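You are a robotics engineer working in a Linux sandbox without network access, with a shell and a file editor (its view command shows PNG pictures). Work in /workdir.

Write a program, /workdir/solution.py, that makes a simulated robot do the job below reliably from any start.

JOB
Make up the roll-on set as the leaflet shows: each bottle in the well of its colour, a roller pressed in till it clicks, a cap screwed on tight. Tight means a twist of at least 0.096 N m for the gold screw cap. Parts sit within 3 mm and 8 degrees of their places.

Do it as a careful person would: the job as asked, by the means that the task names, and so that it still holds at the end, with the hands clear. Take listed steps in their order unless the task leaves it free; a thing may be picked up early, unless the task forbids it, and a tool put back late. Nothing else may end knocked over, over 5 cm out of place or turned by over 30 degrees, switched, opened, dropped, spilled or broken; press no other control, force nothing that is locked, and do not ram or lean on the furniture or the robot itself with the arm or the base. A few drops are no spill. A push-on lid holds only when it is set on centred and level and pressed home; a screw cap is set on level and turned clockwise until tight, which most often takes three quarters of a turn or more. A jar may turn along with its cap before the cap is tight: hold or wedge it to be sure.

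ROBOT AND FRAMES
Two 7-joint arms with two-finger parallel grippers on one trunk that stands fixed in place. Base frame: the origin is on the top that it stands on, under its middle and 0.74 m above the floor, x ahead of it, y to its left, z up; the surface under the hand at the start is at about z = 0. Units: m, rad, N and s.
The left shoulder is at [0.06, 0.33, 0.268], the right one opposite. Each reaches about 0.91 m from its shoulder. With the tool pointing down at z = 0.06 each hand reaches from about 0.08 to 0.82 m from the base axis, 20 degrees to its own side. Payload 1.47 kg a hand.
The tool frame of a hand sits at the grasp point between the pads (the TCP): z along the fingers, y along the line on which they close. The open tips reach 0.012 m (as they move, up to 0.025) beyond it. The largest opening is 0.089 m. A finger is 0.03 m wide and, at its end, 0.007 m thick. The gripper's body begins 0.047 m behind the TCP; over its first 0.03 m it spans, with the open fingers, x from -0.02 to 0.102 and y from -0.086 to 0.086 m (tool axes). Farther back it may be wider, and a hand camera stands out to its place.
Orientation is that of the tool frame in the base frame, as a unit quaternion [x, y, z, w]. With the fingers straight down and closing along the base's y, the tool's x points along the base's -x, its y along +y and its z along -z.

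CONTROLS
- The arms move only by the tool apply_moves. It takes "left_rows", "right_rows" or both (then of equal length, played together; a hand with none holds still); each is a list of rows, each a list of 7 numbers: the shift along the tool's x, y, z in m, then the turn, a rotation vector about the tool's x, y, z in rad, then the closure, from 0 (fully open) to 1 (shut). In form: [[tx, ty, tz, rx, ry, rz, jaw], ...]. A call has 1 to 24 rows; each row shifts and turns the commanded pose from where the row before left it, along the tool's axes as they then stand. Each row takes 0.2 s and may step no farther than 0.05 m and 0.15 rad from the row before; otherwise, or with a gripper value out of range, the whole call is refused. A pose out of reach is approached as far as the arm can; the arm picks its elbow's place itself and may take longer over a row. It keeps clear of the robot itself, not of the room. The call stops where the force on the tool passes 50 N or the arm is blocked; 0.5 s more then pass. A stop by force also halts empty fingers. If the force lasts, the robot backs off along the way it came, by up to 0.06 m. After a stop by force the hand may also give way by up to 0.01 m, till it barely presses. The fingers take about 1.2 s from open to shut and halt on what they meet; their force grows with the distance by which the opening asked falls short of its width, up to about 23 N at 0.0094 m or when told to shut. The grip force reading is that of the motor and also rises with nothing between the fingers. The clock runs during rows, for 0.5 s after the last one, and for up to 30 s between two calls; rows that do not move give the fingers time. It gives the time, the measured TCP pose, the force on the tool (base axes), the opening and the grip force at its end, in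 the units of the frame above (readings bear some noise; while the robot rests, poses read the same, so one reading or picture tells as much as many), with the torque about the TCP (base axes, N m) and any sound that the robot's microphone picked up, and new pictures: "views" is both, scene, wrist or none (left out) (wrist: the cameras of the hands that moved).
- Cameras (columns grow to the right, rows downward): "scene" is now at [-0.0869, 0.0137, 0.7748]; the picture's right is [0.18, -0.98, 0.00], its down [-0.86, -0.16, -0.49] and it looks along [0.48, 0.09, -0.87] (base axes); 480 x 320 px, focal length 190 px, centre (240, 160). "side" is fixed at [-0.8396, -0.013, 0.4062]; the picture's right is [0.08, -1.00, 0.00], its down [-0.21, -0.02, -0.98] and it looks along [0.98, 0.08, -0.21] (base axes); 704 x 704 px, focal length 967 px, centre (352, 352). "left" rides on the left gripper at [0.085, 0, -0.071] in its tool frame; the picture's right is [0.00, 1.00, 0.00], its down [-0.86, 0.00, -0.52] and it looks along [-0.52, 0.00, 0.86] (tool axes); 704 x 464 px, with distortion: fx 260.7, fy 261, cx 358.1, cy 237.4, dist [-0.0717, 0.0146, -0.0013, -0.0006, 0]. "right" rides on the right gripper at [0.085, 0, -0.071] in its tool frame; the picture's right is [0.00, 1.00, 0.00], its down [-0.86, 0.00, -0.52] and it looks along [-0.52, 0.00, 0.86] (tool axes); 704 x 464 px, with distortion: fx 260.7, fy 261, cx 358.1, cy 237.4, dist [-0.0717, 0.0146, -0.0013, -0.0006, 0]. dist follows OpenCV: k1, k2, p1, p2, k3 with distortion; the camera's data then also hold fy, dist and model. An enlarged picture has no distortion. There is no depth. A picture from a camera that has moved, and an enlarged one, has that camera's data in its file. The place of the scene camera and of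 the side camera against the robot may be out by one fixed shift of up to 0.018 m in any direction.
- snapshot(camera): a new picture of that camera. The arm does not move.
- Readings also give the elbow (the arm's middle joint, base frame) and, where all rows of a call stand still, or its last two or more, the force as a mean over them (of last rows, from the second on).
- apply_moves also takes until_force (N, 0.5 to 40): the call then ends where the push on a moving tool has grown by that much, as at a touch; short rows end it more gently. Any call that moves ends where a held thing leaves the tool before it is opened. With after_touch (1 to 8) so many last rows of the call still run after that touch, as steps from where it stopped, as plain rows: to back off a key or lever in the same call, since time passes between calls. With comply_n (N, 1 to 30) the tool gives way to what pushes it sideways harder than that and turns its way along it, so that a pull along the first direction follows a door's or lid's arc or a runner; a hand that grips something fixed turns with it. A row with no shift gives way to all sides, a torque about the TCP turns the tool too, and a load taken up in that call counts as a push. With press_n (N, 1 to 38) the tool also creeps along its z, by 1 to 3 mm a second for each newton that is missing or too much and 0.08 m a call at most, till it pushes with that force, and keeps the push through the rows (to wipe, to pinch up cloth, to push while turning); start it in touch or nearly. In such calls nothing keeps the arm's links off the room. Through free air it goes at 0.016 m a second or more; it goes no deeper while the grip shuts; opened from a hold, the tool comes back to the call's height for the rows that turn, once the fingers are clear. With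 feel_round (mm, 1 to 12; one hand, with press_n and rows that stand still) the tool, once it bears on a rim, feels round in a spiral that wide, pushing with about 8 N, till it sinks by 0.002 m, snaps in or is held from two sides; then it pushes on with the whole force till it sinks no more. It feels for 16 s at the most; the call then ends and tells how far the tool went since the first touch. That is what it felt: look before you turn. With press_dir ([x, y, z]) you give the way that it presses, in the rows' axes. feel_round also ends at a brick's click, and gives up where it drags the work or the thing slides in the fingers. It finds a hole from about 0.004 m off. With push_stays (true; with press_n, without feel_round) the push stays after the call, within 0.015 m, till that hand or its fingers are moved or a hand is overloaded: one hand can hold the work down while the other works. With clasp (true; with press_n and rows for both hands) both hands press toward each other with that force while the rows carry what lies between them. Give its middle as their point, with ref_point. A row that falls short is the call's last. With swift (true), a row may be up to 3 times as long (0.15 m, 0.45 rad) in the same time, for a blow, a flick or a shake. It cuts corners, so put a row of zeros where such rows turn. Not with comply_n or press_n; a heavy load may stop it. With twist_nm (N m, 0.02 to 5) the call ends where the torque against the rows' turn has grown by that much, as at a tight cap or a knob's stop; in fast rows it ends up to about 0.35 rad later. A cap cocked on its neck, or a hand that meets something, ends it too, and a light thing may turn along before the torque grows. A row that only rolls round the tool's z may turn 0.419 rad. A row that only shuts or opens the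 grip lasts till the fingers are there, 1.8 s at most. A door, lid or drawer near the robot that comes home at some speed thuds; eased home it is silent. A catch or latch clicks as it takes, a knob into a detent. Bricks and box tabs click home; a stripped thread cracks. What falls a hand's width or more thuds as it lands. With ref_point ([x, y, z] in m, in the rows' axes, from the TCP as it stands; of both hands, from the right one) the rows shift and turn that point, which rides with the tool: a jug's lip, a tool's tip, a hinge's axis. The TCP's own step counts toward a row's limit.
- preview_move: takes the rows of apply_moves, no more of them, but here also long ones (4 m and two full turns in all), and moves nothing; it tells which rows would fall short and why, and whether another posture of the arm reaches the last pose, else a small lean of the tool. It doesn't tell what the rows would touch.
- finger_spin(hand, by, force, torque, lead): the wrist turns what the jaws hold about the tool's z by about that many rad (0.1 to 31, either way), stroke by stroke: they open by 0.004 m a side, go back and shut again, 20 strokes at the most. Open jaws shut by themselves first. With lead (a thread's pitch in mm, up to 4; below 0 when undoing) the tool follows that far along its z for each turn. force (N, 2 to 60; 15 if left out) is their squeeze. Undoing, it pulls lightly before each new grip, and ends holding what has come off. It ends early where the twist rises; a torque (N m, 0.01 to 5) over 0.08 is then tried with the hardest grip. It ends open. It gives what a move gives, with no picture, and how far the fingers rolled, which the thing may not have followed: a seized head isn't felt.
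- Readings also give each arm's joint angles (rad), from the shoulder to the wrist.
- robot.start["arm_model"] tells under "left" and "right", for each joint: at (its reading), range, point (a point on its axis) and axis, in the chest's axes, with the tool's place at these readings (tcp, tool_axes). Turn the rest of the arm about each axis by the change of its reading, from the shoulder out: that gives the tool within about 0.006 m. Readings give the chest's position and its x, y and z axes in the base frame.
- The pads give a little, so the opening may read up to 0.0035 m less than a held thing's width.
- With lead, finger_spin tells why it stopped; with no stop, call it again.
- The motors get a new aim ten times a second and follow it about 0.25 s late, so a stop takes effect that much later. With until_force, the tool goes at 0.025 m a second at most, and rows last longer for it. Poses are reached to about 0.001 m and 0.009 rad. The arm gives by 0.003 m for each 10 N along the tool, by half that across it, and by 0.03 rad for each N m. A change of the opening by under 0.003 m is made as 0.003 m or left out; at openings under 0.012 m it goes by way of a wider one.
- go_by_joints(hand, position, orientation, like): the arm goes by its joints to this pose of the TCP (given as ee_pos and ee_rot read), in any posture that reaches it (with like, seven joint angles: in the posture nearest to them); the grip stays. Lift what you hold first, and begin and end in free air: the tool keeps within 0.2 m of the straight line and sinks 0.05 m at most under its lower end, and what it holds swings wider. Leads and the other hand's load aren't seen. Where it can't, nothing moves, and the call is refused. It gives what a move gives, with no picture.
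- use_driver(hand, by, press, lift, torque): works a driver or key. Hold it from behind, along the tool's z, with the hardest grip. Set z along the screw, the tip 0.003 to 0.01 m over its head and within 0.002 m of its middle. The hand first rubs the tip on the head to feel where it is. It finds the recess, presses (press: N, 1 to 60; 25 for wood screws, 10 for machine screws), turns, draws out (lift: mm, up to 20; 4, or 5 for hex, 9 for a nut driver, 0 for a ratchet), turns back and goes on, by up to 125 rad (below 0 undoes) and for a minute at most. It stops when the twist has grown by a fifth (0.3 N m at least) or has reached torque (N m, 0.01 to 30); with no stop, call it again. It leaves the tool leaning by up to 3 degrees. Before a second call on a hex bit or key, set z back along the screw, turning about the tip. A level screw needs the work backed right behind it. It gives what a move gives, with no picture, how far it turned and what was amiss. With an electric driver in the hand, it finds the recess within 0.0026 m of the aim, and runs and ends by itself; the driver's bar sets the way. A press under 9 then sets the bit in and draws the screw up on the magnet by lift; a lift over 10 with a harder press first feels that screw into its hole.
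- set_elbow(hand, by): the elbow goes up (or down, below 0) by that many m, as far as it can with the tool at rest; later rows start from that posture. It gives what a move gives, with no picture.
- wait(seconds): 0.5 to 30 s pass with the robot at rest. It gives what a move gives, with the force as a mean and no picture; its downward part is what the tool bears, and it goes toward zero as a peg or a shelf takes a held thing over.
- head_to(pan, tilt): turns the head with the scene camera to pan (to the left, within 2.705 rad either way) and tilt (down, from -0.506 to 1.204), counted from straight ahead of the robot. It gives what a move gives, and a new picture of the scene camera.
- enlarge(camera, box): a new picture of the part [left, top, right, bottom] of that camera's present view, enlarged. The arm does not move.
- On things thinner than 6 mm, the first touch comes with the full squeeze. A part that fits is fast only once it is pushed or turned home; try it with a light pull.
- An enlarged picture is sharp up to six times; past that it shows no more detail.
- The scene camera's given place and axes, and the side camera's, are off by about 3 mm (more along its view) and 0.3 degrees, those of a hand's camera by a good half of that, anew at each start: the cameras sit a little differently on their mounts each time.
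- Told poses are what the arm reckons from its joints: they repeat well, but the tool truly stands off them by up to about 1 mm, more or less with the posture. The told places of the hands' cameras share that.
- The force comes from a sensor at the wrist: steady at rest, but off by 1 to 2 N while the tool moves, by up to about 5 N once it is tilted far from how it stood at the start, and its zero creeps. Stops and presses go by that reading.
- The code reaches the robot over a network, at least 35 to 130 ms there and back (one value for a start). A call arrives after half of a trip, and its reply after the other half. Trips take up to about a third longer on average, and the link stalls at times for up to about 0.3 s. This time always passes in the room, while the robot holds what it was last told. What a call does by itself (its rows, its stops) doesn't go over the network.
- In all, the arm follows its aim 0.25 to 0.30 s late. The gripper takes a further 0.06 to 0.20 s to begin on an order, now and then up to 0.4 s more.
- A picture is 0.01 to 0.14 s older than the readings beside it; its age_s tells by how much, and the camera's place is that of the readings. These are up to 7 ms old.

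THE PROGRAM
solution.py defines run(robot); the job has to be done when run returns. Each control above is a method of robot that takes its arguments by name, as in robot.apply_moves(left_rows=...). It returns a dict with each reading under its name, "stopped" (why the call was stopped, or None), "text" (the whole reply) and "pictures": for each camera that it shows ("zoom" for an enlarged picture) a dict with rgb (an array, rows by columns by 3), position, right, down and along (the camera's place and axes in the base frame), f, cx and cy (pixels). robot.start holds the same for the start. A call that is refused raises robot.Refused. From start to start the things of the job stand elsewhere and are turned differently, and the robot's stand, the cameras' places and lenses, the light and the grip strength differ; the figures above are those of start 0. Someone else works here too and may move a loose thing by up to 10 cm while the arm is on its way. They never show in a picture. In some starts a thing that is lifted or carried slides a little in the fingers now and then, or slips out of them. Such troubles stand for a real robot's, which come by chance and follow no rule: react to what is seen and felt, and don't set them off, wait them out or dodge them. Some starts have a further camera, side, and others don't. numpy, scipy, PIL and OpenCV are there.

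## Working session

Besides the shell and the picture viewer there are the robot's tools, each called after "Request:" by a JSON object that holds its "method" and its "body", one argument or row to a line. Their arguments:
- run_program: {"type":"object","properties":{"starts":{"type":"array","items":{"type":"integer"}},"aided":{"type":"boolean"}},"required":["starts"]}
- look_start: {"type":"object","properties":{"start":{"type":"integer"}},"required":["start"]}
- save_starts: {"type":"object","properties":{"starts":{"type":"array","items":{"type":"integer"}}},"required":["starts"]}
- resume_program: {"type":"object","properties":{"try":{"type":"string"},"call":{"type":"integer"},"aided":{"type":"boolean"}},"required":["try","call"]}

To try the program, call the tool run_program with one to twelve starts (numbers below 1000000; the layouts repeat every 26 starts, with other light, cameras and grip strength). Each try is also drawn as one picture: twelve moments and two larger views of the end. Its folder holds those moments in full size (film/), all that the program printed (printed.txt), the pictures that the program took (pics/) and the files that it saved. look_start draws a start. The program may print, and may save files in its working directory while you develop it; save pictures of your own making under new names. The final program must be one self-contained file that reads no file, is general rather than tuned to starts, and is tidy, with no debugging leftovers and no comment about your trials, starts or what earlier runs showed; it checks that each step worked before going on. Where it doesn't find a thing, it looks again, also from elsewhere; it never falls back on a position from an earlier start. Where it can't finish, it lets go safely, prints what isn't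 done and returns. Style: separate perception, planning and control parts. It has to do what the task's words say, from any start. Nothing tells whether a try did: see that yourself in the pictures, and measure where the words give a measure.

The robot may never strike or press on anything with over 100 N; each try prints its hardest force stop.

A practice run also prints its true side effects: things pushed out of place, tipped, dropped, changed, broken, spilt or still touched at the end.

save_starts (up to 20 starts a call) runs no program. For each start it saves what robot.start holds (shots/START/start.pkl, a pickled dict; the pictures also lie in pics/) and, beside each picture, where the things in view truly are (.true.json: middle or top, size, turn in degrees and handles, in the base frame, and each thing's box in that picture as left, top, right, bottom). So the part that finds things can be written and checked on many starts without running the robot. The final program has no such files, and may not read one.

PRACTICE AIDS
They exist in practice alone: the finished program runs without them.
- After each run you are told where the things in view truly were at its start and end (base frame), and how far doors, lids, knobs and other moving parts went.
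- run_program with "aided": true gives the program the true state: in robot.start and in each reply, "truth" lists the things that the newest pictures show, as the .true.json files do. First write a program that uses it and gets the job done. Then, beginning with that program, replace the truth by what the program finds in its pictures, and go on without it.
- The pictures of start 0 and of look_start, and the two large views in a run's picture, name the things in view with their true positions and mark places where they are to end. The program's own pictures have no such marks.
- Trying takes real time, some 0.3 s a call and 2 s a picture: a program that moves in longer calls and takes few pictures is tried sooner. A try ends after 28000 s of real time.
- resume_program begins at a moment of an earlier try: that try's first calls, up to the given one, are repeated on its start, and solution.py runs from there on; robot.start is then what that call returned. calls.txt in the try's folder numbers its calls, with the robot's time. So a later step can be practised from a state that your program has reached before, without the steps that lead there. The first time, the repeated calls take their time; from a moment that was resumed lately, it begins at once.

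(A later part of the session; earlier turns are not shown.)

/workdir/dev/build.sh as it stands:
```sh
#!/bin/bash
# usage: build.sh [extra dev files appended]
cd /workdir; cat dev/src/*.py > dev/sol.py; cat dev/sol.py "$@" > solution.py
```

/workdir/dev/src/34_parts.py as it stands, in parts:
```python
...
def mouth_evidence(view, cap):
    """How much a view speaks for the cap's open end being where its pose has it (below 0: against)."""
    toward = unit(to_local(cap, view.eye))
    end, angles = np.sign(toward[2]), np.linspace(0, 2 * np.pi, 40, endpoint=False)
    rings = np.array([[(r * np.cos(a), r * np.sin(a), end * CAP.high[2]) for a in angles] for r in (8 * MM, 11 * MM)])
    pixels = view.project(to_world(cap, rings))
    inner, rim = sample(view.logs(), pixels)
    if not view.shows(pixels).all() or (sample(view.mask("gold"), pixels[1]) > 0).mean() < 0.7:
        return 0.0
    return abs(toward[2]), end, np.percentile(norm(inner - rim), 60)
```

```bash
cd /workdir/dev; sed -i 's/sample(view.mask("gold"), pixels\[1\])/sample(view.mask("gold"), pixels[1:])/' src/34_parts.py; bash build.sh; export OMP_NUM_THREADS=1 OPENBLAS_NUM_THREADS=1; time python3 t16.py
```

```text
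== 0 leaf [ 0.2 -4.5] tried 88 17.7s
   rejected red [0.385 0.036 0.02 ] [0.22 0.28]
   rejected green [ 0.205 -0.098  0.02 ] [0.08 0.11]
   rejected green [ 0.179 -0.17   0.02 ] [0.02 0.  ]
   rejected blue [0.522 0.377 0.02 ] [0.16 0.19]
   rejected purple [0.502 0.132 0.02 ] [0.3  0.25]
   rejected pale [0.393 0.314 0.02 ] [0.43 0.32]
   rejected pale [ 0.194 -0.129  0.02 ] [0.17 0.  ]
   rejected pale [0.547 0.219 0.02 ] [0.37 0.37]
   rejected pale [ 0.322 -0.025  0.02 ] [0.38 0.33]
   rejected pale [0.397 0.019 0.02 ] [0.17 0.1 ]
   rejected gold [ 0.194 -0.128  0.02 ] [0.05 0.07]
   rejected red [0.389 0.035 0.02 ] [0.19 0.27]
   rejected green [ 0.205 -0.122  0.02 ] [0.38 0.29]
   rejected purple [0.496 0.133 0.02 ] [0.3  0.25]
   rejected pale [0.387 0.308 0.02 ] [0.42 0.3 ]
   rejected pale [0.525 0.389 0.02 ] [0.13 0.01]
   rejected pale [ 0.166 -0.151  0.02 ] [0.38 0.31]
   rejected pale [0.541 0.213 0.02 ] [0.37 0.37]
   rejected pale [ 0.313 -0.03   0.02 ] [0.32 0.37]
   rejected red [0.392 0.025 0.02 ] [0.24 0.27]
   rejected green [ 0.204 -0.103  0.02 ] [0.07 0.11]
   rejected blue [0.502 0.399 0.02 ] [0.17 0.19]
   rejected purple [0.513 0.122 0.02 ] [0.41 0.36]
   rejected pale [0.52  0.123 0.02 ] [0.22 0.12]
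   rejected pale [ 0.324 -0.033  0.02 ] [0.33 0.37]
   rejected pale [0.551 0.211 0.02 ] [0.36 0.38]
   rejected pale [0.397 0.307 0.02 ] [0.44 0.32]
   nozoom pale [-0.272 -0.018  0.02 ]
   nozoom pale [-0.3    0.109  0.02 ]
   rejected red [0.392 0.032 0.02 ] [0.21 0.26]
   rejected green [ 0.183 -0.112  0.02 ] [0.34 0.32]
   rejected blue [0.52  0.412 0.02 ] [0.15 0.19]
   rejected purple [0.513 0.127 0.02 ] [0.42 0.36]
   rejected pale [0.591 0.158 0.02 ] [0.08]
   rejected pale [ 0.433 -0.004  0.02 ] [0.1]
   rejected pale [ 0.317 -0.034  0.02 ] [0.32 0.38]
   rejected pale [0.544 0.209 0.02 ] [0.36 0.38]
   rejected pale [ 0.17  -0.155  0.02 ] [0.38 0.31]
   nozoom pale [-0.031 -0.32   0.02 ]
   rejected pale [0.506 0.407 0.02 ] [0. 0.]
   rejected pale [0.391 0.307 0.02 ] [0.37 0.21]
   rejected gold [ 0.2   -0.093  0.02 ] [0.01 0.15]
   MISSING purple roll-on bottle [0.515, 0.125, 0.014]
   MISSING blue roll-on bottle [0.506, 0.377, 0.042]
   MISSING green roll-on bottle [0.197, -0.107, 0.042]
   MISSING red roll-on bottle [0.392, 0.03, 0.014]
   MISSING roller ball insert [0.55, 0.215, 0.008]
   MISSING roller ball insert [0.393, 0.312, 0.009]
   MISSING roller ball insert [0.317, -0.034, 0.009]
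   MISSING roller ball insert [0.168, -0.159, 0.008]
== 1 leaf [-0.1 -0.9] tried 82 16.0s
   rejected red [ 0.223 -0.039  0.02 ] [0.14 0.29]
   rejected green [ 0.203 -0.143  0.02 ] [0.01 0.  ]
   rejected blue [0.529 0.29  0.02 ] [0.31 0.18]
   rejected purple [0.512 0.228 0.02 ] [0.37 0.27]
   rejected pale [0.447 0.258 0.02 ] [0.4  0.39]
   rejected pale [ 0.219 -0.026  0.02 ] [0.1  0.07]
   rejected pale [ 0.118 -0.204  0.02 ] [0.33 0.3 ]
   rejected pale [ 0.221 -0.106  0.02 ] [0.09 0.05]
   rejected gold [0.425 0.437 0.02 ] [0.05 0.12]
   rejected red [ 0.246 -0.017  0.02 ] [0.41 0.23]
   rejected green [ 0.233 -0.104  0.02 ] [0.21 0.2 ]
   rejected blue [0.544 0.314 0.02 ] [0.35 0.23]
   rejected purple [0.53  0.249 0.02 ] [0.21 0.4 ]
   rejected pale [0.449 0.26  0.02 ] [0.21 0.14]
   rejected pale [0.535 0.304 0.02 ] [0.14 0.  ]
   rejected pale [0.526 0.236 0.02 ] [0.   0.02]
   rejected pale [ 0.22  -0.086  0.02 ] [0.16 0.1 ]
   rejected pale [ 0.11  -0.208  0.02 ] [0.33 0.29]
   rejected red [ 0.218 -0.021  0.02 ] [0.41 0.23]
   rejected green [ 0.208 -0.09   0.02 ] [0.36 0.27]
   rejected blue [0.508 0.315 0.02 ] [0.17 0.21]
   rejected purple [0.497 0.247 0.02 ] [0.21 0.56]
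   rejected pale [ 0.205 -0.089  0.02 ] [0.08 0.11]
   rejected pale [ 0.223 -0.019  0.02 ] [0.11 0.07]
   rejected pale [0.446 0.258 0.02 ] [0.39 0.4 ]
   nozoom pale [0.176 0.6   0.02 ]
   rejected gold [ 0.203 -0.087  0.02 ] [0.03 0.1 ]
   rejected gold [0.427 0.433 0.02 ] [0.07 0.1 ]
   rejected red [0.223 0.004 0.02 ] [0.27 0.28]
   rejected green [ 0.212 -0.083  0.02 ] [0.12 0.24]
   rejected blue [0.525 0.331 0.02 ] [0.26 0.22]
   rejected purple [0.513 0.261 0.02 ] [0.21 0.57]
   rejected pale [ 0.115 -0.212  0.02 ] [0.33 0.29]
   nozoom pale [-0.032 -0.323  0.02 ]
   rejected pale [0.515 0.319 0.02 ] [0.11 0.  ]
   rejected pale [0.447 0.261 0.02 ] [0.4  0.39]
   nozoom pale [-0.205  0.223  0.02 ]
   rejected gold [ 0.231 -0.076  0.02 ] [0.19 0.17]
   rejected gold [0.423 0.431 0.02 ] [0.22 0.25]
   MISSING purple roll-on bottle [0.502, 0.24, 0.042]
   MISSING blue roll-on bottle [0.513, 0.301, 0.042]
   MISSING green roll-on bottle [0.222, -0.079, 0.042]
   MISSING red roll-on bottle [0.233, -0.007, 0.042]
   MISSING roller ball insert [0.448, 0.26, 0.017]
   off pale [0.558, 0.397, 0.017] [-0.9 -1.   2.1] tilt 99/100 [0.56 0.38]
   off pale [0.29, -0.015, 0.017] [-0.2  0.1  4. ] tilt 101/102 [0.52 0.36]
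   MISSING roller ball insert [0.11, -0.215, 0.009]
   MISSING gold screw cap [0.411, 0.432, 0.013]
   MISSING gold screw cap [0.442, 0.447, 0.013]
   off gold [0.104, -0.075, 0.022] [1.4 0.1 1.5] tilt 89/90 [0.49 0.47]
== 2 leaf [-0.1 -0.5] tried 77 17.9s
   rejected red [0.408 0.083 0.02 ] [0.37 0.26 0.27 0.19]
   rejected green [0.114 0.081 0.02 ] [0.48 0.29]
   rejected blue [0.583 0.391 0.02 ] [0.18 0.11]
   rejected purple [0.37  0.054 0.02 ] [0.26 0.29 0.24 0.42]
   rejected pale [ 0.162 -0.137  0.02 ] [0.36 0.35]
   rejected pale [ 0.325 -0.001  0.02 ] [0.14 0.35 0.22]
   rejected pale [0.481 0.124 0.02 ] [0.3  0.37]
   rejected gold [0.131 0.095 0.02 ] [0.02 0.15]
   rejected red [0.435 0.104 0.02 ] [0.37 0.27 0.27 0.19]
   rejected green [0.113 0.076 0.02 ] [0.5  0.27]
   rejected purple [0.395 0.076 0.02 ] [0.26 0.29 0.23 0.42]
   rejected pale [ 0.163 -0.143  0.02 ] [0.36 0.35]
   rejected pale [ 0.319 -0.01   0.02 ] [0.34 0.21]
   rejected pale [0.479 0.117 0.02 ] [0.3  0.36]
   rejected red [0.392 0.094 0.02 ] [0.04 0.13 0.27 0.13]
   rejected green [0.119 0.071 0.02 ] [0.5  0.27]
   rejected blue [0.564 0.413 0.02 ] [0.34 0.26]
   rejected purple [0.355 0.065 0.02 ] [0.18 0.22 0.28 0.33]
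   rejected pale [0.486 0.115 0.02 ] [0.3  0.37]
   rejected pale [ 0.329 -0.009  0.02 ] [0.14 0.37 0.22]
   rejected pale [0.098 0.078 0.02 ] [0.03 0.17]
   rejected gold [0.136 0.087 0.02 ] [0.01 0.15]
   rejected red [0.417 0.121 0.02 ] [0.24 0.07 0.23 0.14]
   rejected green [0.119 0.06  0.02 ] [0.36 0.23]
   rejected blue [0.569 0.411 0.02 ] [0.34 0.26]
   rejected purple [0.379 0.089 0.02 ] [0.26 0.28 0.24 0.43]
   rejected pale [0.48  0.113 0.02 ] [0.27 0.28 0.33]
   rejected pale [ 0.323 -0.013  0.02 ] [0.14 0.33 0.22]
   rejected pale [ 0.162 -0.142  0.02 ] [0.33 0.35]
   nozoom pale [-0.034 -0.32   0.02 ]
   nozoom pale [0.189 0.029 0.02 ]
   rejected pale [0.564 0.419 0.02 ] [0.05 0.  ]
   rejected pale [0.104 0.085 0.02 ] [0.11 0.18]
   nozoom pale [-0.039  0.34   0.02 ]
   nozoom pale [-0.17   0.252  0.02 ]
   nozoom pale [-0.197  0.214  0.02 ]
   MISSING purple roll-on bottle [0.373, 0.076, 0.042]
   MISSING blue roll-on bottle [0.562, 0.387, 0.042]
   MISSING green roll-on bottle [0.113, 0.078, 0.014]
   MISSING red roll-on bottle [0.409, 0.103, 0.042]
   MISSING roller ball insert [0.483, 0.115, 0.009]
   off pale [0.53, 0.349, 0.017] [ 0.8  0.9 -1.4] tilt 99/100 [0.43 0.42]
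   MISSING roller ball insert [0.324, -0.012, 0.008]
   MISSING roller ball insert [0.162, -0.142, 0.018]
   off gold [0.291, 0.292, 0.013] [-1.   1.5 -3.7] tilt 90/90 [0.58 0.59]
   off gold [0.015, -0.156, 0.013] [1.6 0.4 0.7] tilt 90/90 [0.51 0.46]
   off gold [0.284, -0.155, 0.013] [-0.3  0.3 -0.2] tilt 91/90 [0.43 0.44]
== 3 leaf [ 0.5 -0.9] tried 83 16.2s
   rejected red [ 0.252 -0.073  0.02 ] [0.33 0.42]
   rejected green [ 0.163 -0.068  0.02 ] [0.1  0.08]
   rejected green [ 0.132 -0.133  0.02 ] [0.13]
   rejected blue [0.681 0.358 0.02 ] [0.24 0.29]
   rejected purple [0.385 0.022 0.02 ] [0.35 0.32]
   rejected pale [0.513 0.322 0.02 ] [0.44 0.34]
   rejected pale [ 0.148 -0.091  0.02 ] [0.12 0.  ]
   rejected pale [ 0.16  -0.165  0.02 ] [0.36 0.38]
   rejected pale [0.443 0.106 0.02 ] [0.36 0.36]
   rejected pale [0.703 0.365 0.02 ] [0.17 0.17]
   rejected gold [ 0.148 -0.096  0.02 ] [0.13 0.08]
   rejected red [ 0.276 -0.063  0.02 ] [0.34 0.41]
   rejected green [ 0.162 -0.101  0.02 ] [0.45 0.19]
   rejected blue [0.657 0.341 0.02 ] [0.16 0.09]
   rejected purple [0.383 0.02  0.02 ] [0.45 0.3 ]
   rejected pale [0.511 0.319 0.02 ] [0.42 0.33]
   rejected pale [ 0.259 -0.046  0.02 ] [0.19 0.07]
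   rejected pale [ 0.151 -0.176  0.02 ] [0.36 0.38]
   rejected pale [0.435 0.098 0.02 ] [0.37 0.35]
   rejected gold [ 0.076 -0.064  0.02 ] [0.45 0.31]
   rejected red [ 0.237 -0.062  0.02 ] [0.33 0.42]
   rejected green [ 0.144 -0.087  0.02 ] [0.43 0.2 ]
   rejected blue [0.687 0.361 0.02 ] [0.17 0.15]
   rejected pale [0.447 0.1   0.02 ] [0.36 0.36]
   rejected pale [0.513 0.32  0.02 ] [0.43 0.31]
   nozoom pale [0.03  0.445 0.02 ]
   rejected gold [ 0.074 -0.064  0.02 ] [0.45 0.3 ]
   rejected red [ 0.253 -0.044  0.02 ] [0.28 0.44]
   rejected green [ 0.138 -0.082  0.02 ] [0.43 0.19]
   rejected pale [0.441 0.094 0.02 ] [0.36 0.36]
   rejected pale [ 0.156 -0.179  0.02 ] [0.35 0.39]
   nozoom pale [-0.035 -0.321  0.02 ]
   rejected pale [0.512 0.321 0.02 ] [0.43 0.33]
   nozoom pale [-0.029  0.328  0.02 ]
   nozoom pale [-0.116  0.289  0.02 ]
   nozoom pale [-0.167  0.25   0.02 ]
   nozoom pale [-0.196  0.216  0.02 ]
   rejected gold [ 0.162 -0.081  0.02 ] [0.2  0.13]
   rejected gold [ 0.072 -0.059  0.02 ] [0.47 0.31]
   off purple [0.392, 0.009, 0.014] [-1.4 -0.1  2.6] tilt 91/90 [0.46 0.39]
   MISSING blue roll-on bottle [0.691, 0.362, 0.014]
   MISSING green roll-on bottle [0.159, -0.08, 0.042]
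   MISSING red roll-on bottle [0.26, -0.045, 0.042]
   MISSING roller ball insert [0.445, 0.099, 0.009]
   MISSING roller ball insert [0.512, 0.32, 0.017]
   off pale [0.219, -0.001, 0.017] [-1.2  0.1  1.6] tilt 102/100 [0.53 0.38]
   MISSING roller ball insert [0.152, -0.182, 0.008]
   off gold [0.407, 0.305, 0.022] [ 0.9  1.  -0.3] tilt 92/90 [0.55 0.41]
   MISSING gold screw cap [0.076, -0.061, 0.022]
   off gold [0.107, 0.085, 0.013] [-0.7 -0.4 -0.1] tilt 90/90 [0.52 0.44]
== 4 leaf [-0.1 -0.9] tried 61 13.2s
   rejected red [ 0.205 -0.084  0.02 ] [0.15 0.23]
   rejected blue [0.625 0.272 0.02 ] [0.31 0.2 ]
   rejected pale [0.271 0.199 0.02 ] [0.39 0.43 0.37 0.38]
   rejected pale [0.48  0.263 0.02 ] [0.42 0.31]
   rejected pale [ 0.157 -0.117  0.02 ] [0. 0.]
   rejected pale [0.39  0.057 0.02 ] [0.39 0.37]
   rejected pale [0.655 0.263 0.02 ] [0.1  0.25]
   rejected gold [ 0.153 -0.117  0.02 ] [0.09 0.01]
   rejected red [ 0.23  -0.062  0.02 ] [0.37 0.23]
   rejected blue [0.628 0.27  0.02 ] [0.28 0.2 ]
   rejected pale [0.483 0.264 0.02 ] [0.41 0.31]
   rejected pale [ 0.093 -0.162  0.02 ] [0.34 0.33]
   rejected pale [0.385 0.05  0.02 ] [0.39 0.37]
   rejected pale [0.666 0.271 0.02 ] [0.17 0.11]
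   rejected red [ 0.177 -0.069  0.02 ] [0.01 0.27]
   rejected blue [0.644 0.267 0.02 ] [0.42 0.26]
   rejected pale [0.652 0.268 0.02 ] [0.12 0.17]
   rejected pale [0.396 0.05  0.02 ] [0.39 0.36]
   rejected pale [0.481 0.262 0.02 ] [0.41 0.33]
   rejected red [ 0.208 -0.045  0.02 ] [0.19 0.35]
   rejected blue [0.618 0.263 0.02 ] [0.32 0.2 ]
   rejected pale [0.389 0.045 0.02 ] [0.39 0.36]
   nozoom pale [-0.038 -0.323  0.02 ]
   rejected pale [ 0.096 -0.168  0.02 ] [0.34 0.34]
   rejected pale [0.481 0.262 0.02 ] [0.41 0.33]
   nozoom pale [-0.057  0.357  0.02 ]
   nozoom pale [-0.174  0.255  0.02 ]
   nozoom pale [-0.2    0.215  0.02 ]
   off purple [0.505, 0.158, 0.033] [ 0.3 -0.3 -1.1] tilt 1/0 [0.42 0.42]
   MISSING blue roll-on bottle [0.646, 0.266, 0.014]
   off green [0.177, -0.099, 0.042] [-0.7 -0.5 -0.7] tilt 0/0 [0.52 0.42]
   MISSING red roll-on bottle [0.221, -0.049, 0.042]
   MISSING roller ball insert [0.48, 0.262, 0.018]
   off pale [0.269, 0.196, 0.012] [0.5 0.8 0.6] tilt 180/180 [0.41 0.43 0.38 0.38]
   MISSING roller ball insert [0.391, 0.047, 0.008]
   MISSING roller ball insert [0.093, -0.169, 0.009]
   off gold [0.573, 0.504, 0.013] [ 0.3 -1.2  2.4] tilt 90/90 [0.51 0.43]
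   off gold [0.387, 0.406, 0.013] [0.5 0.6 0.8] tilt 89/90 [0.47 0.52]
== 5 leaf [0.3 0.3] tried 53 12.5s
   rejected red [ 0.326 -0.117  0.02 ] [0.36 0.34]
   rejected blue [0.567 0.288 0.02 ] [0.26 0.18]
   rejected purple [0.478 0.05  0.02 ] [0.36 0.25]
   rejected pale [0.105 0.01  0.02 ] [0.11 0.18]
   rejected pale [ 0.333 -0.061  0.02 ] [0.12 0.42]
   rejected pale [ 0.339 -0.143  0.02 ] [0.11 0.02]
   rejected gold [0.131 0.028 0.02 ] [0.  0.1]
   rejected red [ 0.318 -0.116  0.02 ] [0.29 0.28]
   rejected blue [0.539 0.29  0.02 ] [0.11 0.13]
   rejected purple [0.473 0.052 0.02 ] [0.36 0.25]
   nozoom pale [-0.018 -0.332  0.02 ]
   rejected pale [ 0.325 -0.065  0.02 ] [0.15 0.42]
   rejected pale [ 0.346 -0.132  0.02 ] [0.18 0.12]
   rejected red [ 0.335 -0.127  0.02 ] [0.36 0.35]
   rejected blue [0.546 0.313 0.02 ] [0.23 0.23]
   rejected pale [ 0.335 -0.064  0.02 ] [0.11 0.44]
   rejected red [ 0.336 -0.133  0.02 ] [0.36 0.35]
   rejected blue [0.557 0.317 0.02 ] [0.23 0.24]
   rejected pale [ 0.34  -0.124  0.02 ] [0.13 0.1 ]
   rejected pale [ 0.329 -0.07   0.02 ] [0.1  0.44]
   rejected pale [0.544 0.319 0.02 ] [0.   0.09]
   nozoom pale [-0.197  0.146  0.02 ]
   nozoom pale [-0.171  0.178  0.02 ]
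   off purple [0.482, 0.036, 0.014] [0.3 0.4 4.6] tilt 91/90 [0.47 0.35]
   MISSING blue roll-on bottle [0.547, 0.29, 0.042]
   off green [0.112, 0.014, 0.014] [-0.2 -0.4  1.6] tilt 92/90 [0.55 0.25]
   MISSING red roll-on bottle [0.337, -0.128, 0.014]
   off pale [0.475, 0.205, 0.018] [ 0.5 -0.7  2.7] tilt 100/101 [0.42 0.44]
   off pale [0.512, 0.377, 0.008] [ 1.1 -1.7  2.6] tilt 101/100 [0.51 0.38]
   MISSING roller ball insert [0.33, -0.068, 0.009]
   off pale [0.109, -0.107, 0.018] [0.1 0.  1.1] tilt 100/101 [0.49 0.33]
   off gold [0.459, 0.326, 0.016] [ 1.8 -1.6  2.2] tilt 1/180 [0.51 0.48]
   off gold [0.618, 0.245, 0.022] [-0.2 -1.1  3. ] tilt 92/90 [0.44 0.46]
   off gold [0.116, -0.196, 0.022] [0.7 0.7 0.6] tilt 92/90 [0.46 0.48]
   off gold [0.132, 0.091, 0.013] [-0.3 -0.3 -0.9] tilt 89/90 [0.44 0.45]
== 6 leaf [-0.6 -0.5] tried 72 16.1s
   rejected red [0.404 0.05  0.02 ] [0.2  0.25 0.21 0.26]
   rejected green [ 0.139 -0.079  0.02 ] [0.51 0.25]
   rejected blue [0.61  0.226 0.02 ] [0.16 0.25]
   rejected purple [0.545 0.181 0.02 ] [0.24 0.35]
   rejected pale [0.214 0.022 0.02 ] [0.38 0.24]
   rejected pale [ 0.126 -0.076  0.02 ] [0. 0.]
   rejected pale [0.418 0.026 0.02 ] [0.17 0.08 0.14 0.08]
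   rejected pale [0.626 0.21  0.02 ] [0.13 0.2 ]
   rejected red [0.404 0.049 0.02 ] [0.2  0.25 0.21 0.26]
   rejected green [ 0.151 -0.078  0.02 ] [0.51 0.22]
   rejected blue [0.605 0.22  0.02 ] [0.21 0.42]
   rejected purple [0.544 0.181 0.02 ] [0.33 0.35]
   rejected pale [0.213 0.02  0.02 ] [0.41 0.32]
< truncated lines 291-929 >
...e [-0.138  0.223  0.02 ]
   nozoom pale [-0.163  0.181  0.02 ]
   rejected gold [ 0.193 -0.094  0.02 ] [0.1  0.23]
   MISSING purple roll-on bottle [0.479, 0.032, 0.014]
   MISSING blue roll-on bottle [0.439, 0.334, 0.014]
   MISSING green roll-on bottle [0.189, -0.091, 0.042]
   MISSING red roll-on bottle [0.392, -0.026, 0.033]
   off pale [0.547, 0.171, 0.018] [-0.5  0.2  2.3] tilt 99/101 [0.45 0.48]
   MISSING roller ball insert [0.366, 0.183, 0.018]
   MISSING roller ball insert [0.216, -0.051, 0.018]
   MISSING roller ball insert [0.135, -0.063, 0.018]
   off gold [0.149, 0.081, 0.013] [ 0.3 -1.5 -0. ] tilt 92/90 [0.44 0.46]
== 20 leaf [-2.2  0.1] tried 71 12.9s
   rejected green [ 0.118 -0.195  0.02 ] [0.19 0.04]
   rejected blue [0.493 0.261 0.02 ] [0.43 0.2 ]
   rejected pale [ 0.083 -0.02   0.02 ] [0.37 0.31]
   rejected pale [0.287 0.154 0.02 ] [0.41 0.32]
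   rejected pale [ 0.138 -0.085  0.02 ] [0.4  0.38]
   rejected pale [0.449 0.034 0.02 ] [0.31 0.32]
   rejected gold [ 0.119 -0.216  0.02 ] [0.02 0.16]
   rejected red [ 0.281 -0.156  0.02 ] [0.51 0.2 ]
   rejected green [ 0.125 -0.207  0.02 ] [0.32 0.31]
   rejected pale [ 0.076 -0.025  0.02 ] [0.38 0.32]
   rejected pale [0.278 0.149 0.02 ] [0.41 0.32]
   rejected pale [ 0.141 -0.077  0.02 ] [0.43 0.34]
   nozoom pale [-0.018 -0.332  0.02 ]
   rejected pale [0.442 0.03  0.02 ] [0.32 0.32]
   rejected pale [ 0.301 -0.171  0.02 ] [0.14 0.21]
   rejected green [ 0.131 -0.182  0.02 ] [0.03 0.13]
   rejected blue [0.477 0.278 0.02 ] [0.43 0.19]
   rejected pale [0.454 0.03  0.02 ] [0.33 0.32]
   rejected pale [ 0.135 -0.08   0.02 ] [0.38 0.39]
   rejected pale [0.29 0.15 0.02] [0.41 0.32]
   rejected pale [ 0.086 -0.025  0.02 ] [0.38 0.31]
   nozoom pale [-0.054  0.301  0.02 ]
   nozoom pale [0.149 0.492 0.02 ]
   rejected gold [ 0.106 -0.197  0.02 ] [0.11 0.11]
   rejected green [ 0.103 -0.19   0.02 ] [0.14 0.18]
   rejected blue [0.504 0.316 0.02 ] [0.   0.11]
   rejected pale [0.448 0.024 0.02 ] [0.29 0.31]
   rejected pale [0.483 0.282 0.02 ] [0.1 0.1]
   rejected pale [0.284 0.144 0.02 ] [0.41 0.32]
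   rejected pale [ 0.08 -0.03  0.02] [0.38 0.32]
   nozoom pale [-0.027  0.334  0.02 ]
   rejected gold [ 0.127 -0.189  0.02 ] [0.15 0.16]
   off purple [0.293, -0.117, 0.033] [-0.1 -0.1 -1.2] tilt 0/0 [0.37 0.59]
   MISSING blue roll-on bottle [0.482, 0.262, 0.042]
   MISSING green roll-on bottle [0.122, -0.187, 0.042]
   off red [0.294, -0.167, 0.014] [ 0.2 -0.1  0.2] tilt 89/90 [0.51 0.32]
   MISSING roller ball insert [0.452, 0.029, 0.008]
   MISSING roller ball insert [0.285, 0.152, 0.009]
   off pale [0.141, -0.078, 0.024] [0.  0.8 3. ] tilt 3/0 [0.45 0.35]
   MISSING roller ball insert [0.076, -0.027, 0.009]
   off gold [0.061, -0.196, 0.022] [-0.7  0.1 -1.7] tilt 90/90 [0.49 0.38]
   off gold [0.107, -0.253, 0.022] [0.3 1.3 1.3] tilt 90/90 [0.43 0.4 ]
== 21 leaf [-0.4 -0.9] tried 62 12.1s
   rejected red [ 0.238 -0.072  0.02 ] [0.02 0.02]
   rejected blue [0.57  0.283 0.02 ] [0.21 0.2 ]
   rejected purple [0.518 0.175 0.02 ] [0.29 0.2 ]
   rejected pale [0.09  0.073 0.02 ] [0.21 0.12]
   rejected pale [0.47  0.403 0.02 ] [0.35 0.28]
   rejected pale [0.556 0.302 0.02 ] [0.16 0.  ]
   rejected pale [0.535 0.167 0.02 ] [0.16 0.15]
   rejected gold [0.113 0.098 0.02 ] [0.12 0.11]
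   rejected blue [0.543 0.287 0.02 ] [0.14 0.03]
   rejected blue [0.607 0.316 0.02 ] [0.02 0.01]
   rejected purple [0.52  0.172 0.02 ] [0.35 0.27]
   rejected pale [0.571 0.299 0.02 ] [0.13 0.  ]
   rejected blue [0.551 0.303 0.02 ] [0.36 0.19]
   rejected purple [0.531 0.17  0.02 ] [0.35 0.27]
   rejected pale [0.403 0.011 0.02 ] [0.16 0.35]
   rejected pale [0.526 0.162 0.02 ] [0.06 0.13]
   rejected pale [0.474 0.395 0.02 ] [0.35 0.27]
   nozoom pale [-0.28  -0.017  0.02 ]
   nozoom pale [0.029 0.448 0.02 ]
   rejected blue [0.566 0.317 0.02 ] [0.19 0.21]
   rejected purple [0.526 0.169 0.02 ] [0.36 0.27]
   rejected pale [0.397 0.007 0.02 ] [0.16 0.35]
   nozoom pale [-0.035 -0.321  0.02 ]
   rejected pale [0.553 0.313 0.02 ] [0.1 0. ]
   rejected pale [0.467 0.393 0.02 ] [0.36 0.28]
   nozoom pale [-0.146  0.275  0.02 ]
   nozoom pale [-0.17   0.255  0.02 ]
   nozoom pale [-0.198  0.216  0.02 ]
   MISSING purple roll-on bottle [0.53, 0.168, 0.014]
   MISSING blue roll-on bottle [0.552, 0.29, 0.042]
   off green [0.098, 0.076, 0.014] [-0.  -0.9  2.8] tilt 92/90 [0.48 0.38]
   off red [0.254, -0.026, 0.042] [-0.4 -0.1 -0.8] tilt 2/0 [0.32 0.52]
   MISSING roller ball insert [0.4, 0.009, 0.009]
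   MISSING roller ball insert [0.472, 0.401, 0.009]
   off pale [0.318, -0.013, 0.009] [0.5 0.8 0.9] tilt 100/101 [0.54 0.39]
   off pale [0.164, -0.135, 0.017] [-0.  -0.   1.9] tilt 100/100 [0.44 0.48]
   off gold [0.4, 0.431, 0.013] [ 0.6  2.2 -2.2] tilt 89/90 [0.46 0.38]
   off gold [0.645, 0.362, 0.013] [0.3 0.4 0.1] tilt 90/90 [0.45 0.43]
== 22 leaf [-0.  -0.7] tried 87 16.2s
   rejected red [ 0.265 -0.071  0.02 ] [0.27 0.36]
   rejected green [0.188 0.16  0.02 ] [0.23 0.26]
   rejected blue [0.285 0.253 0.02 ] [0.24 0.34 0.19]
   rejected purple [0.419 0.073 0.02 ] [0.43 0.28 0.28 0.37]
   rejected pale [0.25  0.185 0.02 ] [0.35 0.35 0.31 0.28]
   rejected pale [0.467 0.135 0.02 ] [0.42 0.32 0.4  0.36]
   rejected pale [0.37  0.032 0.02 ] [0.47 0.36 0.27 0.43]
   rejected gold [0.133 0.058 0.02 ] [0.33 0.23]
   rejected red [ 0.263 -0.077  0.02 ] [0.26 0.33]
   rejected green [0.19  0.157 0.02 ] [0.24 0.25]
   rejected blue [0.289 0.255 0.02 ] [0.29 0.33 0.17]
   rejected purple [0.421 0.072 0.02 ] [0.41 0.29 0.33 0.4 ]
   rejected pale [0.194 0.166 0.02 ] [0.12 0.19]
   rejected pale [0.246 0.177 0.02 ] [0.35 0.36 0.3 ]
   rejected pale [0.463 0.13  0.02 ] [0.41 0.33 0.4  0.37]
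   rejected pale [0.368 0.027 0.02 ] [0.49 0.36 0.28 0.43]
   rejected gold [0.195 0.166 0.02 ] [0.03 0.18]
   rejected gold [0.134 0.056 0.02 ] [0.34 0.22]
   rejected green [0.192 0.156 0.02 ] [0.24 0.25]
   rejected blue [0.29  0.253 0.02 ] [0.29 0.33 0.17]
   rejected purple [0.431 0.069 0.02 ] [0.41 0.3  0.33 0.4 ]
   rejected pale [0.375 0.028 0.02 ] [0.49 0.35 0.29 0.43]
   rejected pale [0.471 0.132 0.02 ] [0.41 0.33 0.4  0.36]
   rejected pale [0.253 0.181 0.02 ] [0.34 0.35 0.32 0.29]
   rejected pale [0.177 0.167 0.02 ] [0.09 0.05]
   nozoom pale [0.093 0.519 0.02 ]
   rejected gold [0.134 0.058 0.02 ] [0.34 0.23]
   rejected green [0.189 0.149 0.02 ] [0.28 0.22]
   rejected blue [0.294 0.249 0.02 ] [0.22 0.32 0.18]
   rejected purple [0.433 0.07  0.02 ] [0.41 0.3  0.33 0.4 ]
   rejected pale [0.371 0.022 0.02 ] [0.45 0.32 0.19 0.4 ]
   rejected pale [0.466 0.127 0.02 ] [0.41 0.33 0.4  0.37]
   nozoom pale [-0.034 -0.323  0.02 ]
   rejected pale [0.25  0.173 0.02 ] [0.35 0.35 0.29]
   rejected pale [0.283 0.266 0.02 ] [0.08 0.17 0.18]
   rejected pale [0.184 0.17  0.02 ] [0.16 0.18]
   nozoom pale [-0.046  0.345  0.02 ]
   nozoom pale [-0.165  0.247  0.02 ]
   nozoom pale [-0.193  0.21   0.02 ]
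   rejected gold [0.135 0.053 0.02 ] [0.33 0.23]
   rejected gold [0.181 0.17  0.02 ] [0.05 0.09]
   MISSING purple roll-on bottle [0.434, 0.069, 0.014]
   MISSING blue roll-on bottle [0.286, 0.256, 0.014]
   MISSING green roll-on bottle [0.189, 0.162, 0.014]
   off red [0.281, -0.076, 0.014] [ 2.1 -0.9  1.5] tilt 91/90 [0.38 0.46]
   MISSING roller ball insert [0.47, 0.131, 0.008]
   off pale [0.543, 0.359, 0.018] [-0.6 -0.8  2. ] tilt 103/101 [0.46 0.43]
   MISSING roller ball insert [0.371, 0.026, 0.009]
   MISSING roller ball insert [0.248, 0.181, 0.008]
   off gold [0.54, 0.419, 0.022] [-0.8 -2.5  3.1] tilt 91/90 [0.52 0.52]
   off gold [0.693, 0.3, 0.013] [-1.4 -1.1  2.3] tilt 90/90 [0.44 0.52]
   MISSING gold screw cap [0.132, 0.056, 0.017]
== 23 leaf [-0.5 -1.1] tried 83 11.3s
   rejected red [0.38 0.02 0.02] [0.26 0.27]
   rejected green [ 0.191 -0.162  0.02 ] [0.22 0.18]
   rejected blue [0.321 0.314 0.02 ] [0.36 0.18]
   rejected purple [0.507 0.193 0.02 ] [0.41 0.28]
   nozoom pale [0.106 0.037 0.02 ]
   rejected pale [ 0.196 -0.021  0.02 ] [0.38 0.38]
   rejected pale [ 0.35  -0.003  0.02 ] [0.38 0.32]
   rejected pale [ 0.191 -0.201  0.02 ] [0.12 0.08]
   rejected pale [ 0.395 -0.003  0.02 ] [0.17 0.11]
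   rejected gold [ 0.216 -0.169  0.02 ] [0.13 0.01]
   rejected gold [ 0.189 -0.206  0.02 ] [0.02 0.  ]
   rejected red [0.376 0.019 0.02 ] [0.24 0.29]
   rejected green [ 0.192 -0.175  0.02 ] [0.38 0.42]
   rejected blue [0.321 0.312 0.02 ] [0.36 0.18]
   rejected purple [0.522 0.218 0.02 ] [0.45 0.26]
   rejected pale [0.303 0.305 0.02 ] [0.16 0.18]
   nozoom pale [0.099 0.028 0.02 ]
   rejected pale [ 0.196 -0.021  0.02 ] [0.4  0.37]
   rejected pale [ 0.344 -0.01   0.02 ] [0.39 0.33]
   rejected pale [0.402 0.003 0.02 ] [0.21 0.22]
   rejected red [0.39  0.006 0.02 ] [0.23 0.28]
   rejected blue [0.328 0.304 0.02 ] [0.22 0.1 ]
   rejected purple [0.49  0.218 0.02 ] [0.21 0.56]
   rejected pale [ 0.354 -0.008  0.02 ] [0.39 0.32]
   rejected pale [ 0.195 -0.021  0.02 ] [0.39 0.38]
   nozoom pale [0.108 0.03  0.02 ]
   rejected pale [0.314 0.32  0.02 ] [0.14 0.17]
   nozoom pale [-0.286 -0.014  0.02 ]
   rejected red [0.395 0.008 0.02 ] [0.27 0.29]
   rejected green [ 0.197 -0.182  0.02 ] [0.34 0.4 ]
   rejected blue [0.329 0.301 0.02 ] [0.2  0.15]
   rejected purple [0.505 0.229 0.02 ] [0.22 0.55]
   rejected pale [ 0.351 -0.014  0.02 ] [0.39 0.32]
   nozoom pale [-0.036 -0.322  0.02 ]
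   rejected pale [ 0.198 -0.021  0.02 ] [0.39 0.38]
   nozoom pale [0.106 0.024 0.02 ]
   rejected pale [0.321 0.326 0.02 ] [0.12 0.18]
   nozoom pale [-0.172  0.257  0.02 ]
   nozoom pale [-0.195  0.216  0.02 ]
   MISSING purple roll-on bottle [0.496, 0.211, 0.042]
   MISSING blue roll-on bottle [0.322, 0.314, 0.014]
   MISSING green roll-on bottle [0.198, -0.182, 0.014]
   MISSING red roll-on bottle [0.394, 0.008, 0.014]
   MISSING roller ball insert [0.351, -0.011, 0.008]
   off pale [0.563, 0.465, 0.009] [ 1.5 -0.1 -1.6] tilt 101/101 [0.49 0.38]
   MISSING roller ball insert [0.198, -0.02, 0.018]
   off gold [0.649, 0.252, 0.013] [-0.1 -1.8  0.7] tilt 90/90 [0.4  0.52]
   off gold [0.103, -0.059, 0.022] [-0.6 -0.7  0.1] tilt 91/90 [0.52 0.47]
== 24 leaf [-1.   0.4] tried 65 9.2s
   rejected red [0.38  0.029 0.02 ] [0.17 0.14 0.16 0.2 ]
   rejected blue [0.425 0.422 0.02 ] [0.26 0.2 ]
   rejected purple [0.483 0.177 0.02 ] [0.33 0.3 ]
   nozoom pale [0.119 0.045 0.02 ]
   rejected pale [0.397 0.016 0.02 ] [0.15 0.08 0.09 0.17]
   rejected red [0.373 0.025 0.02 ] [0.21 0.25 0.15 0.26]
   rejected green [ 0.055 -0.209  0.02 ] [0.26 0.14]
   rejected purple [0.501 0.198 0.02 ] [0.21 0.42]
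   nozoom pale [0.113 0.038 0.02 ]
   rejected pale [ 0.046 -0.231  0.02 ] [0.19 0.15]
   nozoom pale [-0.018 -0.336  0.02 ]
   rejected pale [0.403 0.024 0.02 ] [0.07 0.13 0.09 0.22]
   rejected red [0.394 0.022 0.02 ] [0.27 0.34 0.29 0.33]
   rejected blue [0.434 0.414 0.02 ] [0.17 0.3 ]
   rejected purple [0.471 0.195 0.02 ] [0.21 0.42]
   nozoom pale [0.124 0.04  0.02 ]
   rejected pale [0.421 0.43  0.02 ] [0.11 0.25]
   rejected red [0.395 0.025 0.02 ] [0.27 0.34 0.29 0.33]
   rejected green [ 0.054 -0.214  0.02 ] [0.39 0.38]
   rejected blue [0.429 0.412 0.02 ] [0.22 0.15]
   rejected purple [0.487 0.207 0.02 ] [0.21 0.42]
   nozoom pale [-0.035 -0.32   0.02 ]
   rejected pale [ 0.04  -0.227  0.02 ] [0.1 0.2]
   nozoom pale [0.118 0.033 0.02 ]
   rejected pale [0.425 0.438 0.02 ] [0.07 0.18]
   nozoom pale [-0.028  0.332  0.02 ]
   nozoom pale [-0.21  0.22  0.02]
   nozoom pale [-0.235  0.181  0.02 ]
   rejected gold [ 0.037 -0.226  0.02 ] [0.1  0.11]
   MISSING purple roll-on bottle [0.476, 0.189, 0.042]
   MISSING blue roll-on bottle [0.425, 0.42, 0.014]
   MISSING green roll-on bottle [0.049, -0.222, 0.014]
   MISSING red roll-on bottle [0.396, 0.023, 0.014]
   off pale [0.4, 0.101, 0.018] [-0.7  0.7 -0.6] tilt 100/101 [0.4  0.44 0.42]
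   off pale [0.543, 0.32, 0.018] [-0.3  0.2 -0.8] tilt 100/101 [0.56 0.38]
   off pale [0.262, -0.077, 0.008] [-0.6 -0.2  0.3] tilt 101/100 [0.39 0.41]
== 25 leaf [ 0.3 -0.6] tried 85 17.6s
   rejected red [0.354 0.    0.02 ] [0.25 0.29 0.14 0.23]
   rejected green [0.193 0.08  0.02 ] [0.04 0.04]
   rejected blue [0.544 0.469 0.02 ] [0.32 0.37]
   rejected purple [0.41  0.047 0.02 ] [0.22 0.18 0.2  0.09]
   rejected pale [0.603 0.389 0.02 ] [0.31 0.4 ]
   rejected pale [ 0.209 -0.014  0.02 ] [0.19 0.16]
   rejected pale [0.497 0.245 0.02 ] [0.36 0.42]
   rejected pale [ 0.366 -0.022  0.02 ] [0.19 0.1  0.13 0.05]
   rejected gold [0.21  0.107 0.02 ] [0.12 0.1 ]
   rejected red [0.346 0.005 0.02 ] [0.28 0.24 0.13 0.3 ]
   rejected green [0.226 0.116 0.02 ] [0.35 0.24]
   rejected purple [0.407 0.051 0.02 ] [0.27 0.25 0.27 0.26]
   rejected pale [ 0.209 -0.011  0.02 ] [0.43 0.35]
   rejected pale [0.498 0.246 0.02 ] [0.36 0.42]
   rejected pale [ 0.373 -0.014  0.02 ] [0.12 0.17 0.17 0.1 ]
   rejected pale [0.425 0.033 0.02 ] [0.03 0.21 0.15 0.09]
   rejected gold [0.204 0.116 0.02 ] [0.04 0.11]
   rejected red [ 0.366 -0.006  0.02 ] [0.34 0.36 0.24 0.29]
   rejected green [0.179 0.107 0.02 ] [0.07 0.01]
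   rejected blue [0.535 0.489 0.02 ] [0.12 0.42]
   rejected purple [0.418 0.038 0.02 ] [0.39 0.42 0.36 0.37]
   rejected pale [ 0.366 -0.015  0.02 ] [0.12 0.18 0.19 0.14]
   rejected pale [0.501 0.244 0.02 ] [0.37 0.42]
   rejected pale [0.612 0.384 0.02 ] [0.32 0.4 ]
   rejected pale [ 0.213 -0.011  0.02 ] [0.42 0.35]
   rejected gold [0.211 0.11  0.02 ] [0.11 0.16]
   rejected red [0.349 0.004 0.02 ] [0.28 0.24 0.12 0.29]
   rejected green [0.203 0.136 0.02 ] [0.27 0.19]
   rejected blue [0.529 0.447 0.02 ] [0.06 0.11]
   rejected blue [0.556 0.518 0.02 ] [0.01 0.08]
   rejected purple [0.417 0.039 0.02 ] [0.38 0.42 0.36 0.38]
   rejected pale [ 0.37  -0.009  0.02 ] [0.2  0.18 0.13 0.09]
   nozoom pale [-0.034 -0.32   0.02 ]
   rejected pale [0.5   0.247 0.02 ] [0.36 0.41]
   rejected pale [0.604 0.381 0.02 ] [0.32 0.4 ]
   rejected pale [ 0.21  -0.011  0.02 ] [0.42 0.35]
   rejected pale [0.531 0.488 0.02 ] [0.   0.13]
   nozoom pale [-0.172  0.256  0.02 ]
   nozoom pale [-0.197  0.216  0.02 ]
   rejected gold [0.218 0.112 0.02 ] [0.21 0.12]
   MISSING purple roll-on bottle [0.416, 0.036, 0.014]
   MISSING blue roll-on bottle [0.536, 0.462, 0.033]
   MISSING green roll-on bottle [0.216, 0.113, 0.042]
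   MISSING red roll-on bottle [0.366, -0.01, 0.014]
   MISSING roller ball insert [0.499, 0.244, 0.018]
   MISSING roller ball insert [0.612, 0.39, 0.008]
   MISSING roller ball insert [0.21, -0.013, 0.018]
   off pale [0.134, -0.161, 0.018] [-0.4  0.8  0.2] tilt 99/101 [0.53 0.34]
   off gold [0.409, 0.418, 0.013] [-0.5 -0.9 -1. ] tilt 89/90 [0.43 0.48]
bottle 22 [ 0.2442 -0.1673  0.2768] [1.0781 0.7425 2.3651] tilt 1.0 share [0.4021 0.4076 0.4214]
roller 44 [ 0.1829 -0.0448  1.1734] [0.669  0.7518 1.8256] tilt 1.2 share [0.4001 0.4023 0.4232]
cap 92 [ 0.1849 -0.0827  0.4365] [0.9726 0.9713 1.3962] tilt 1.1 share [0.4032 0.4439 0.4981]
real	3m20.954s
user	6m10.076s
sys	0m6.205s
```

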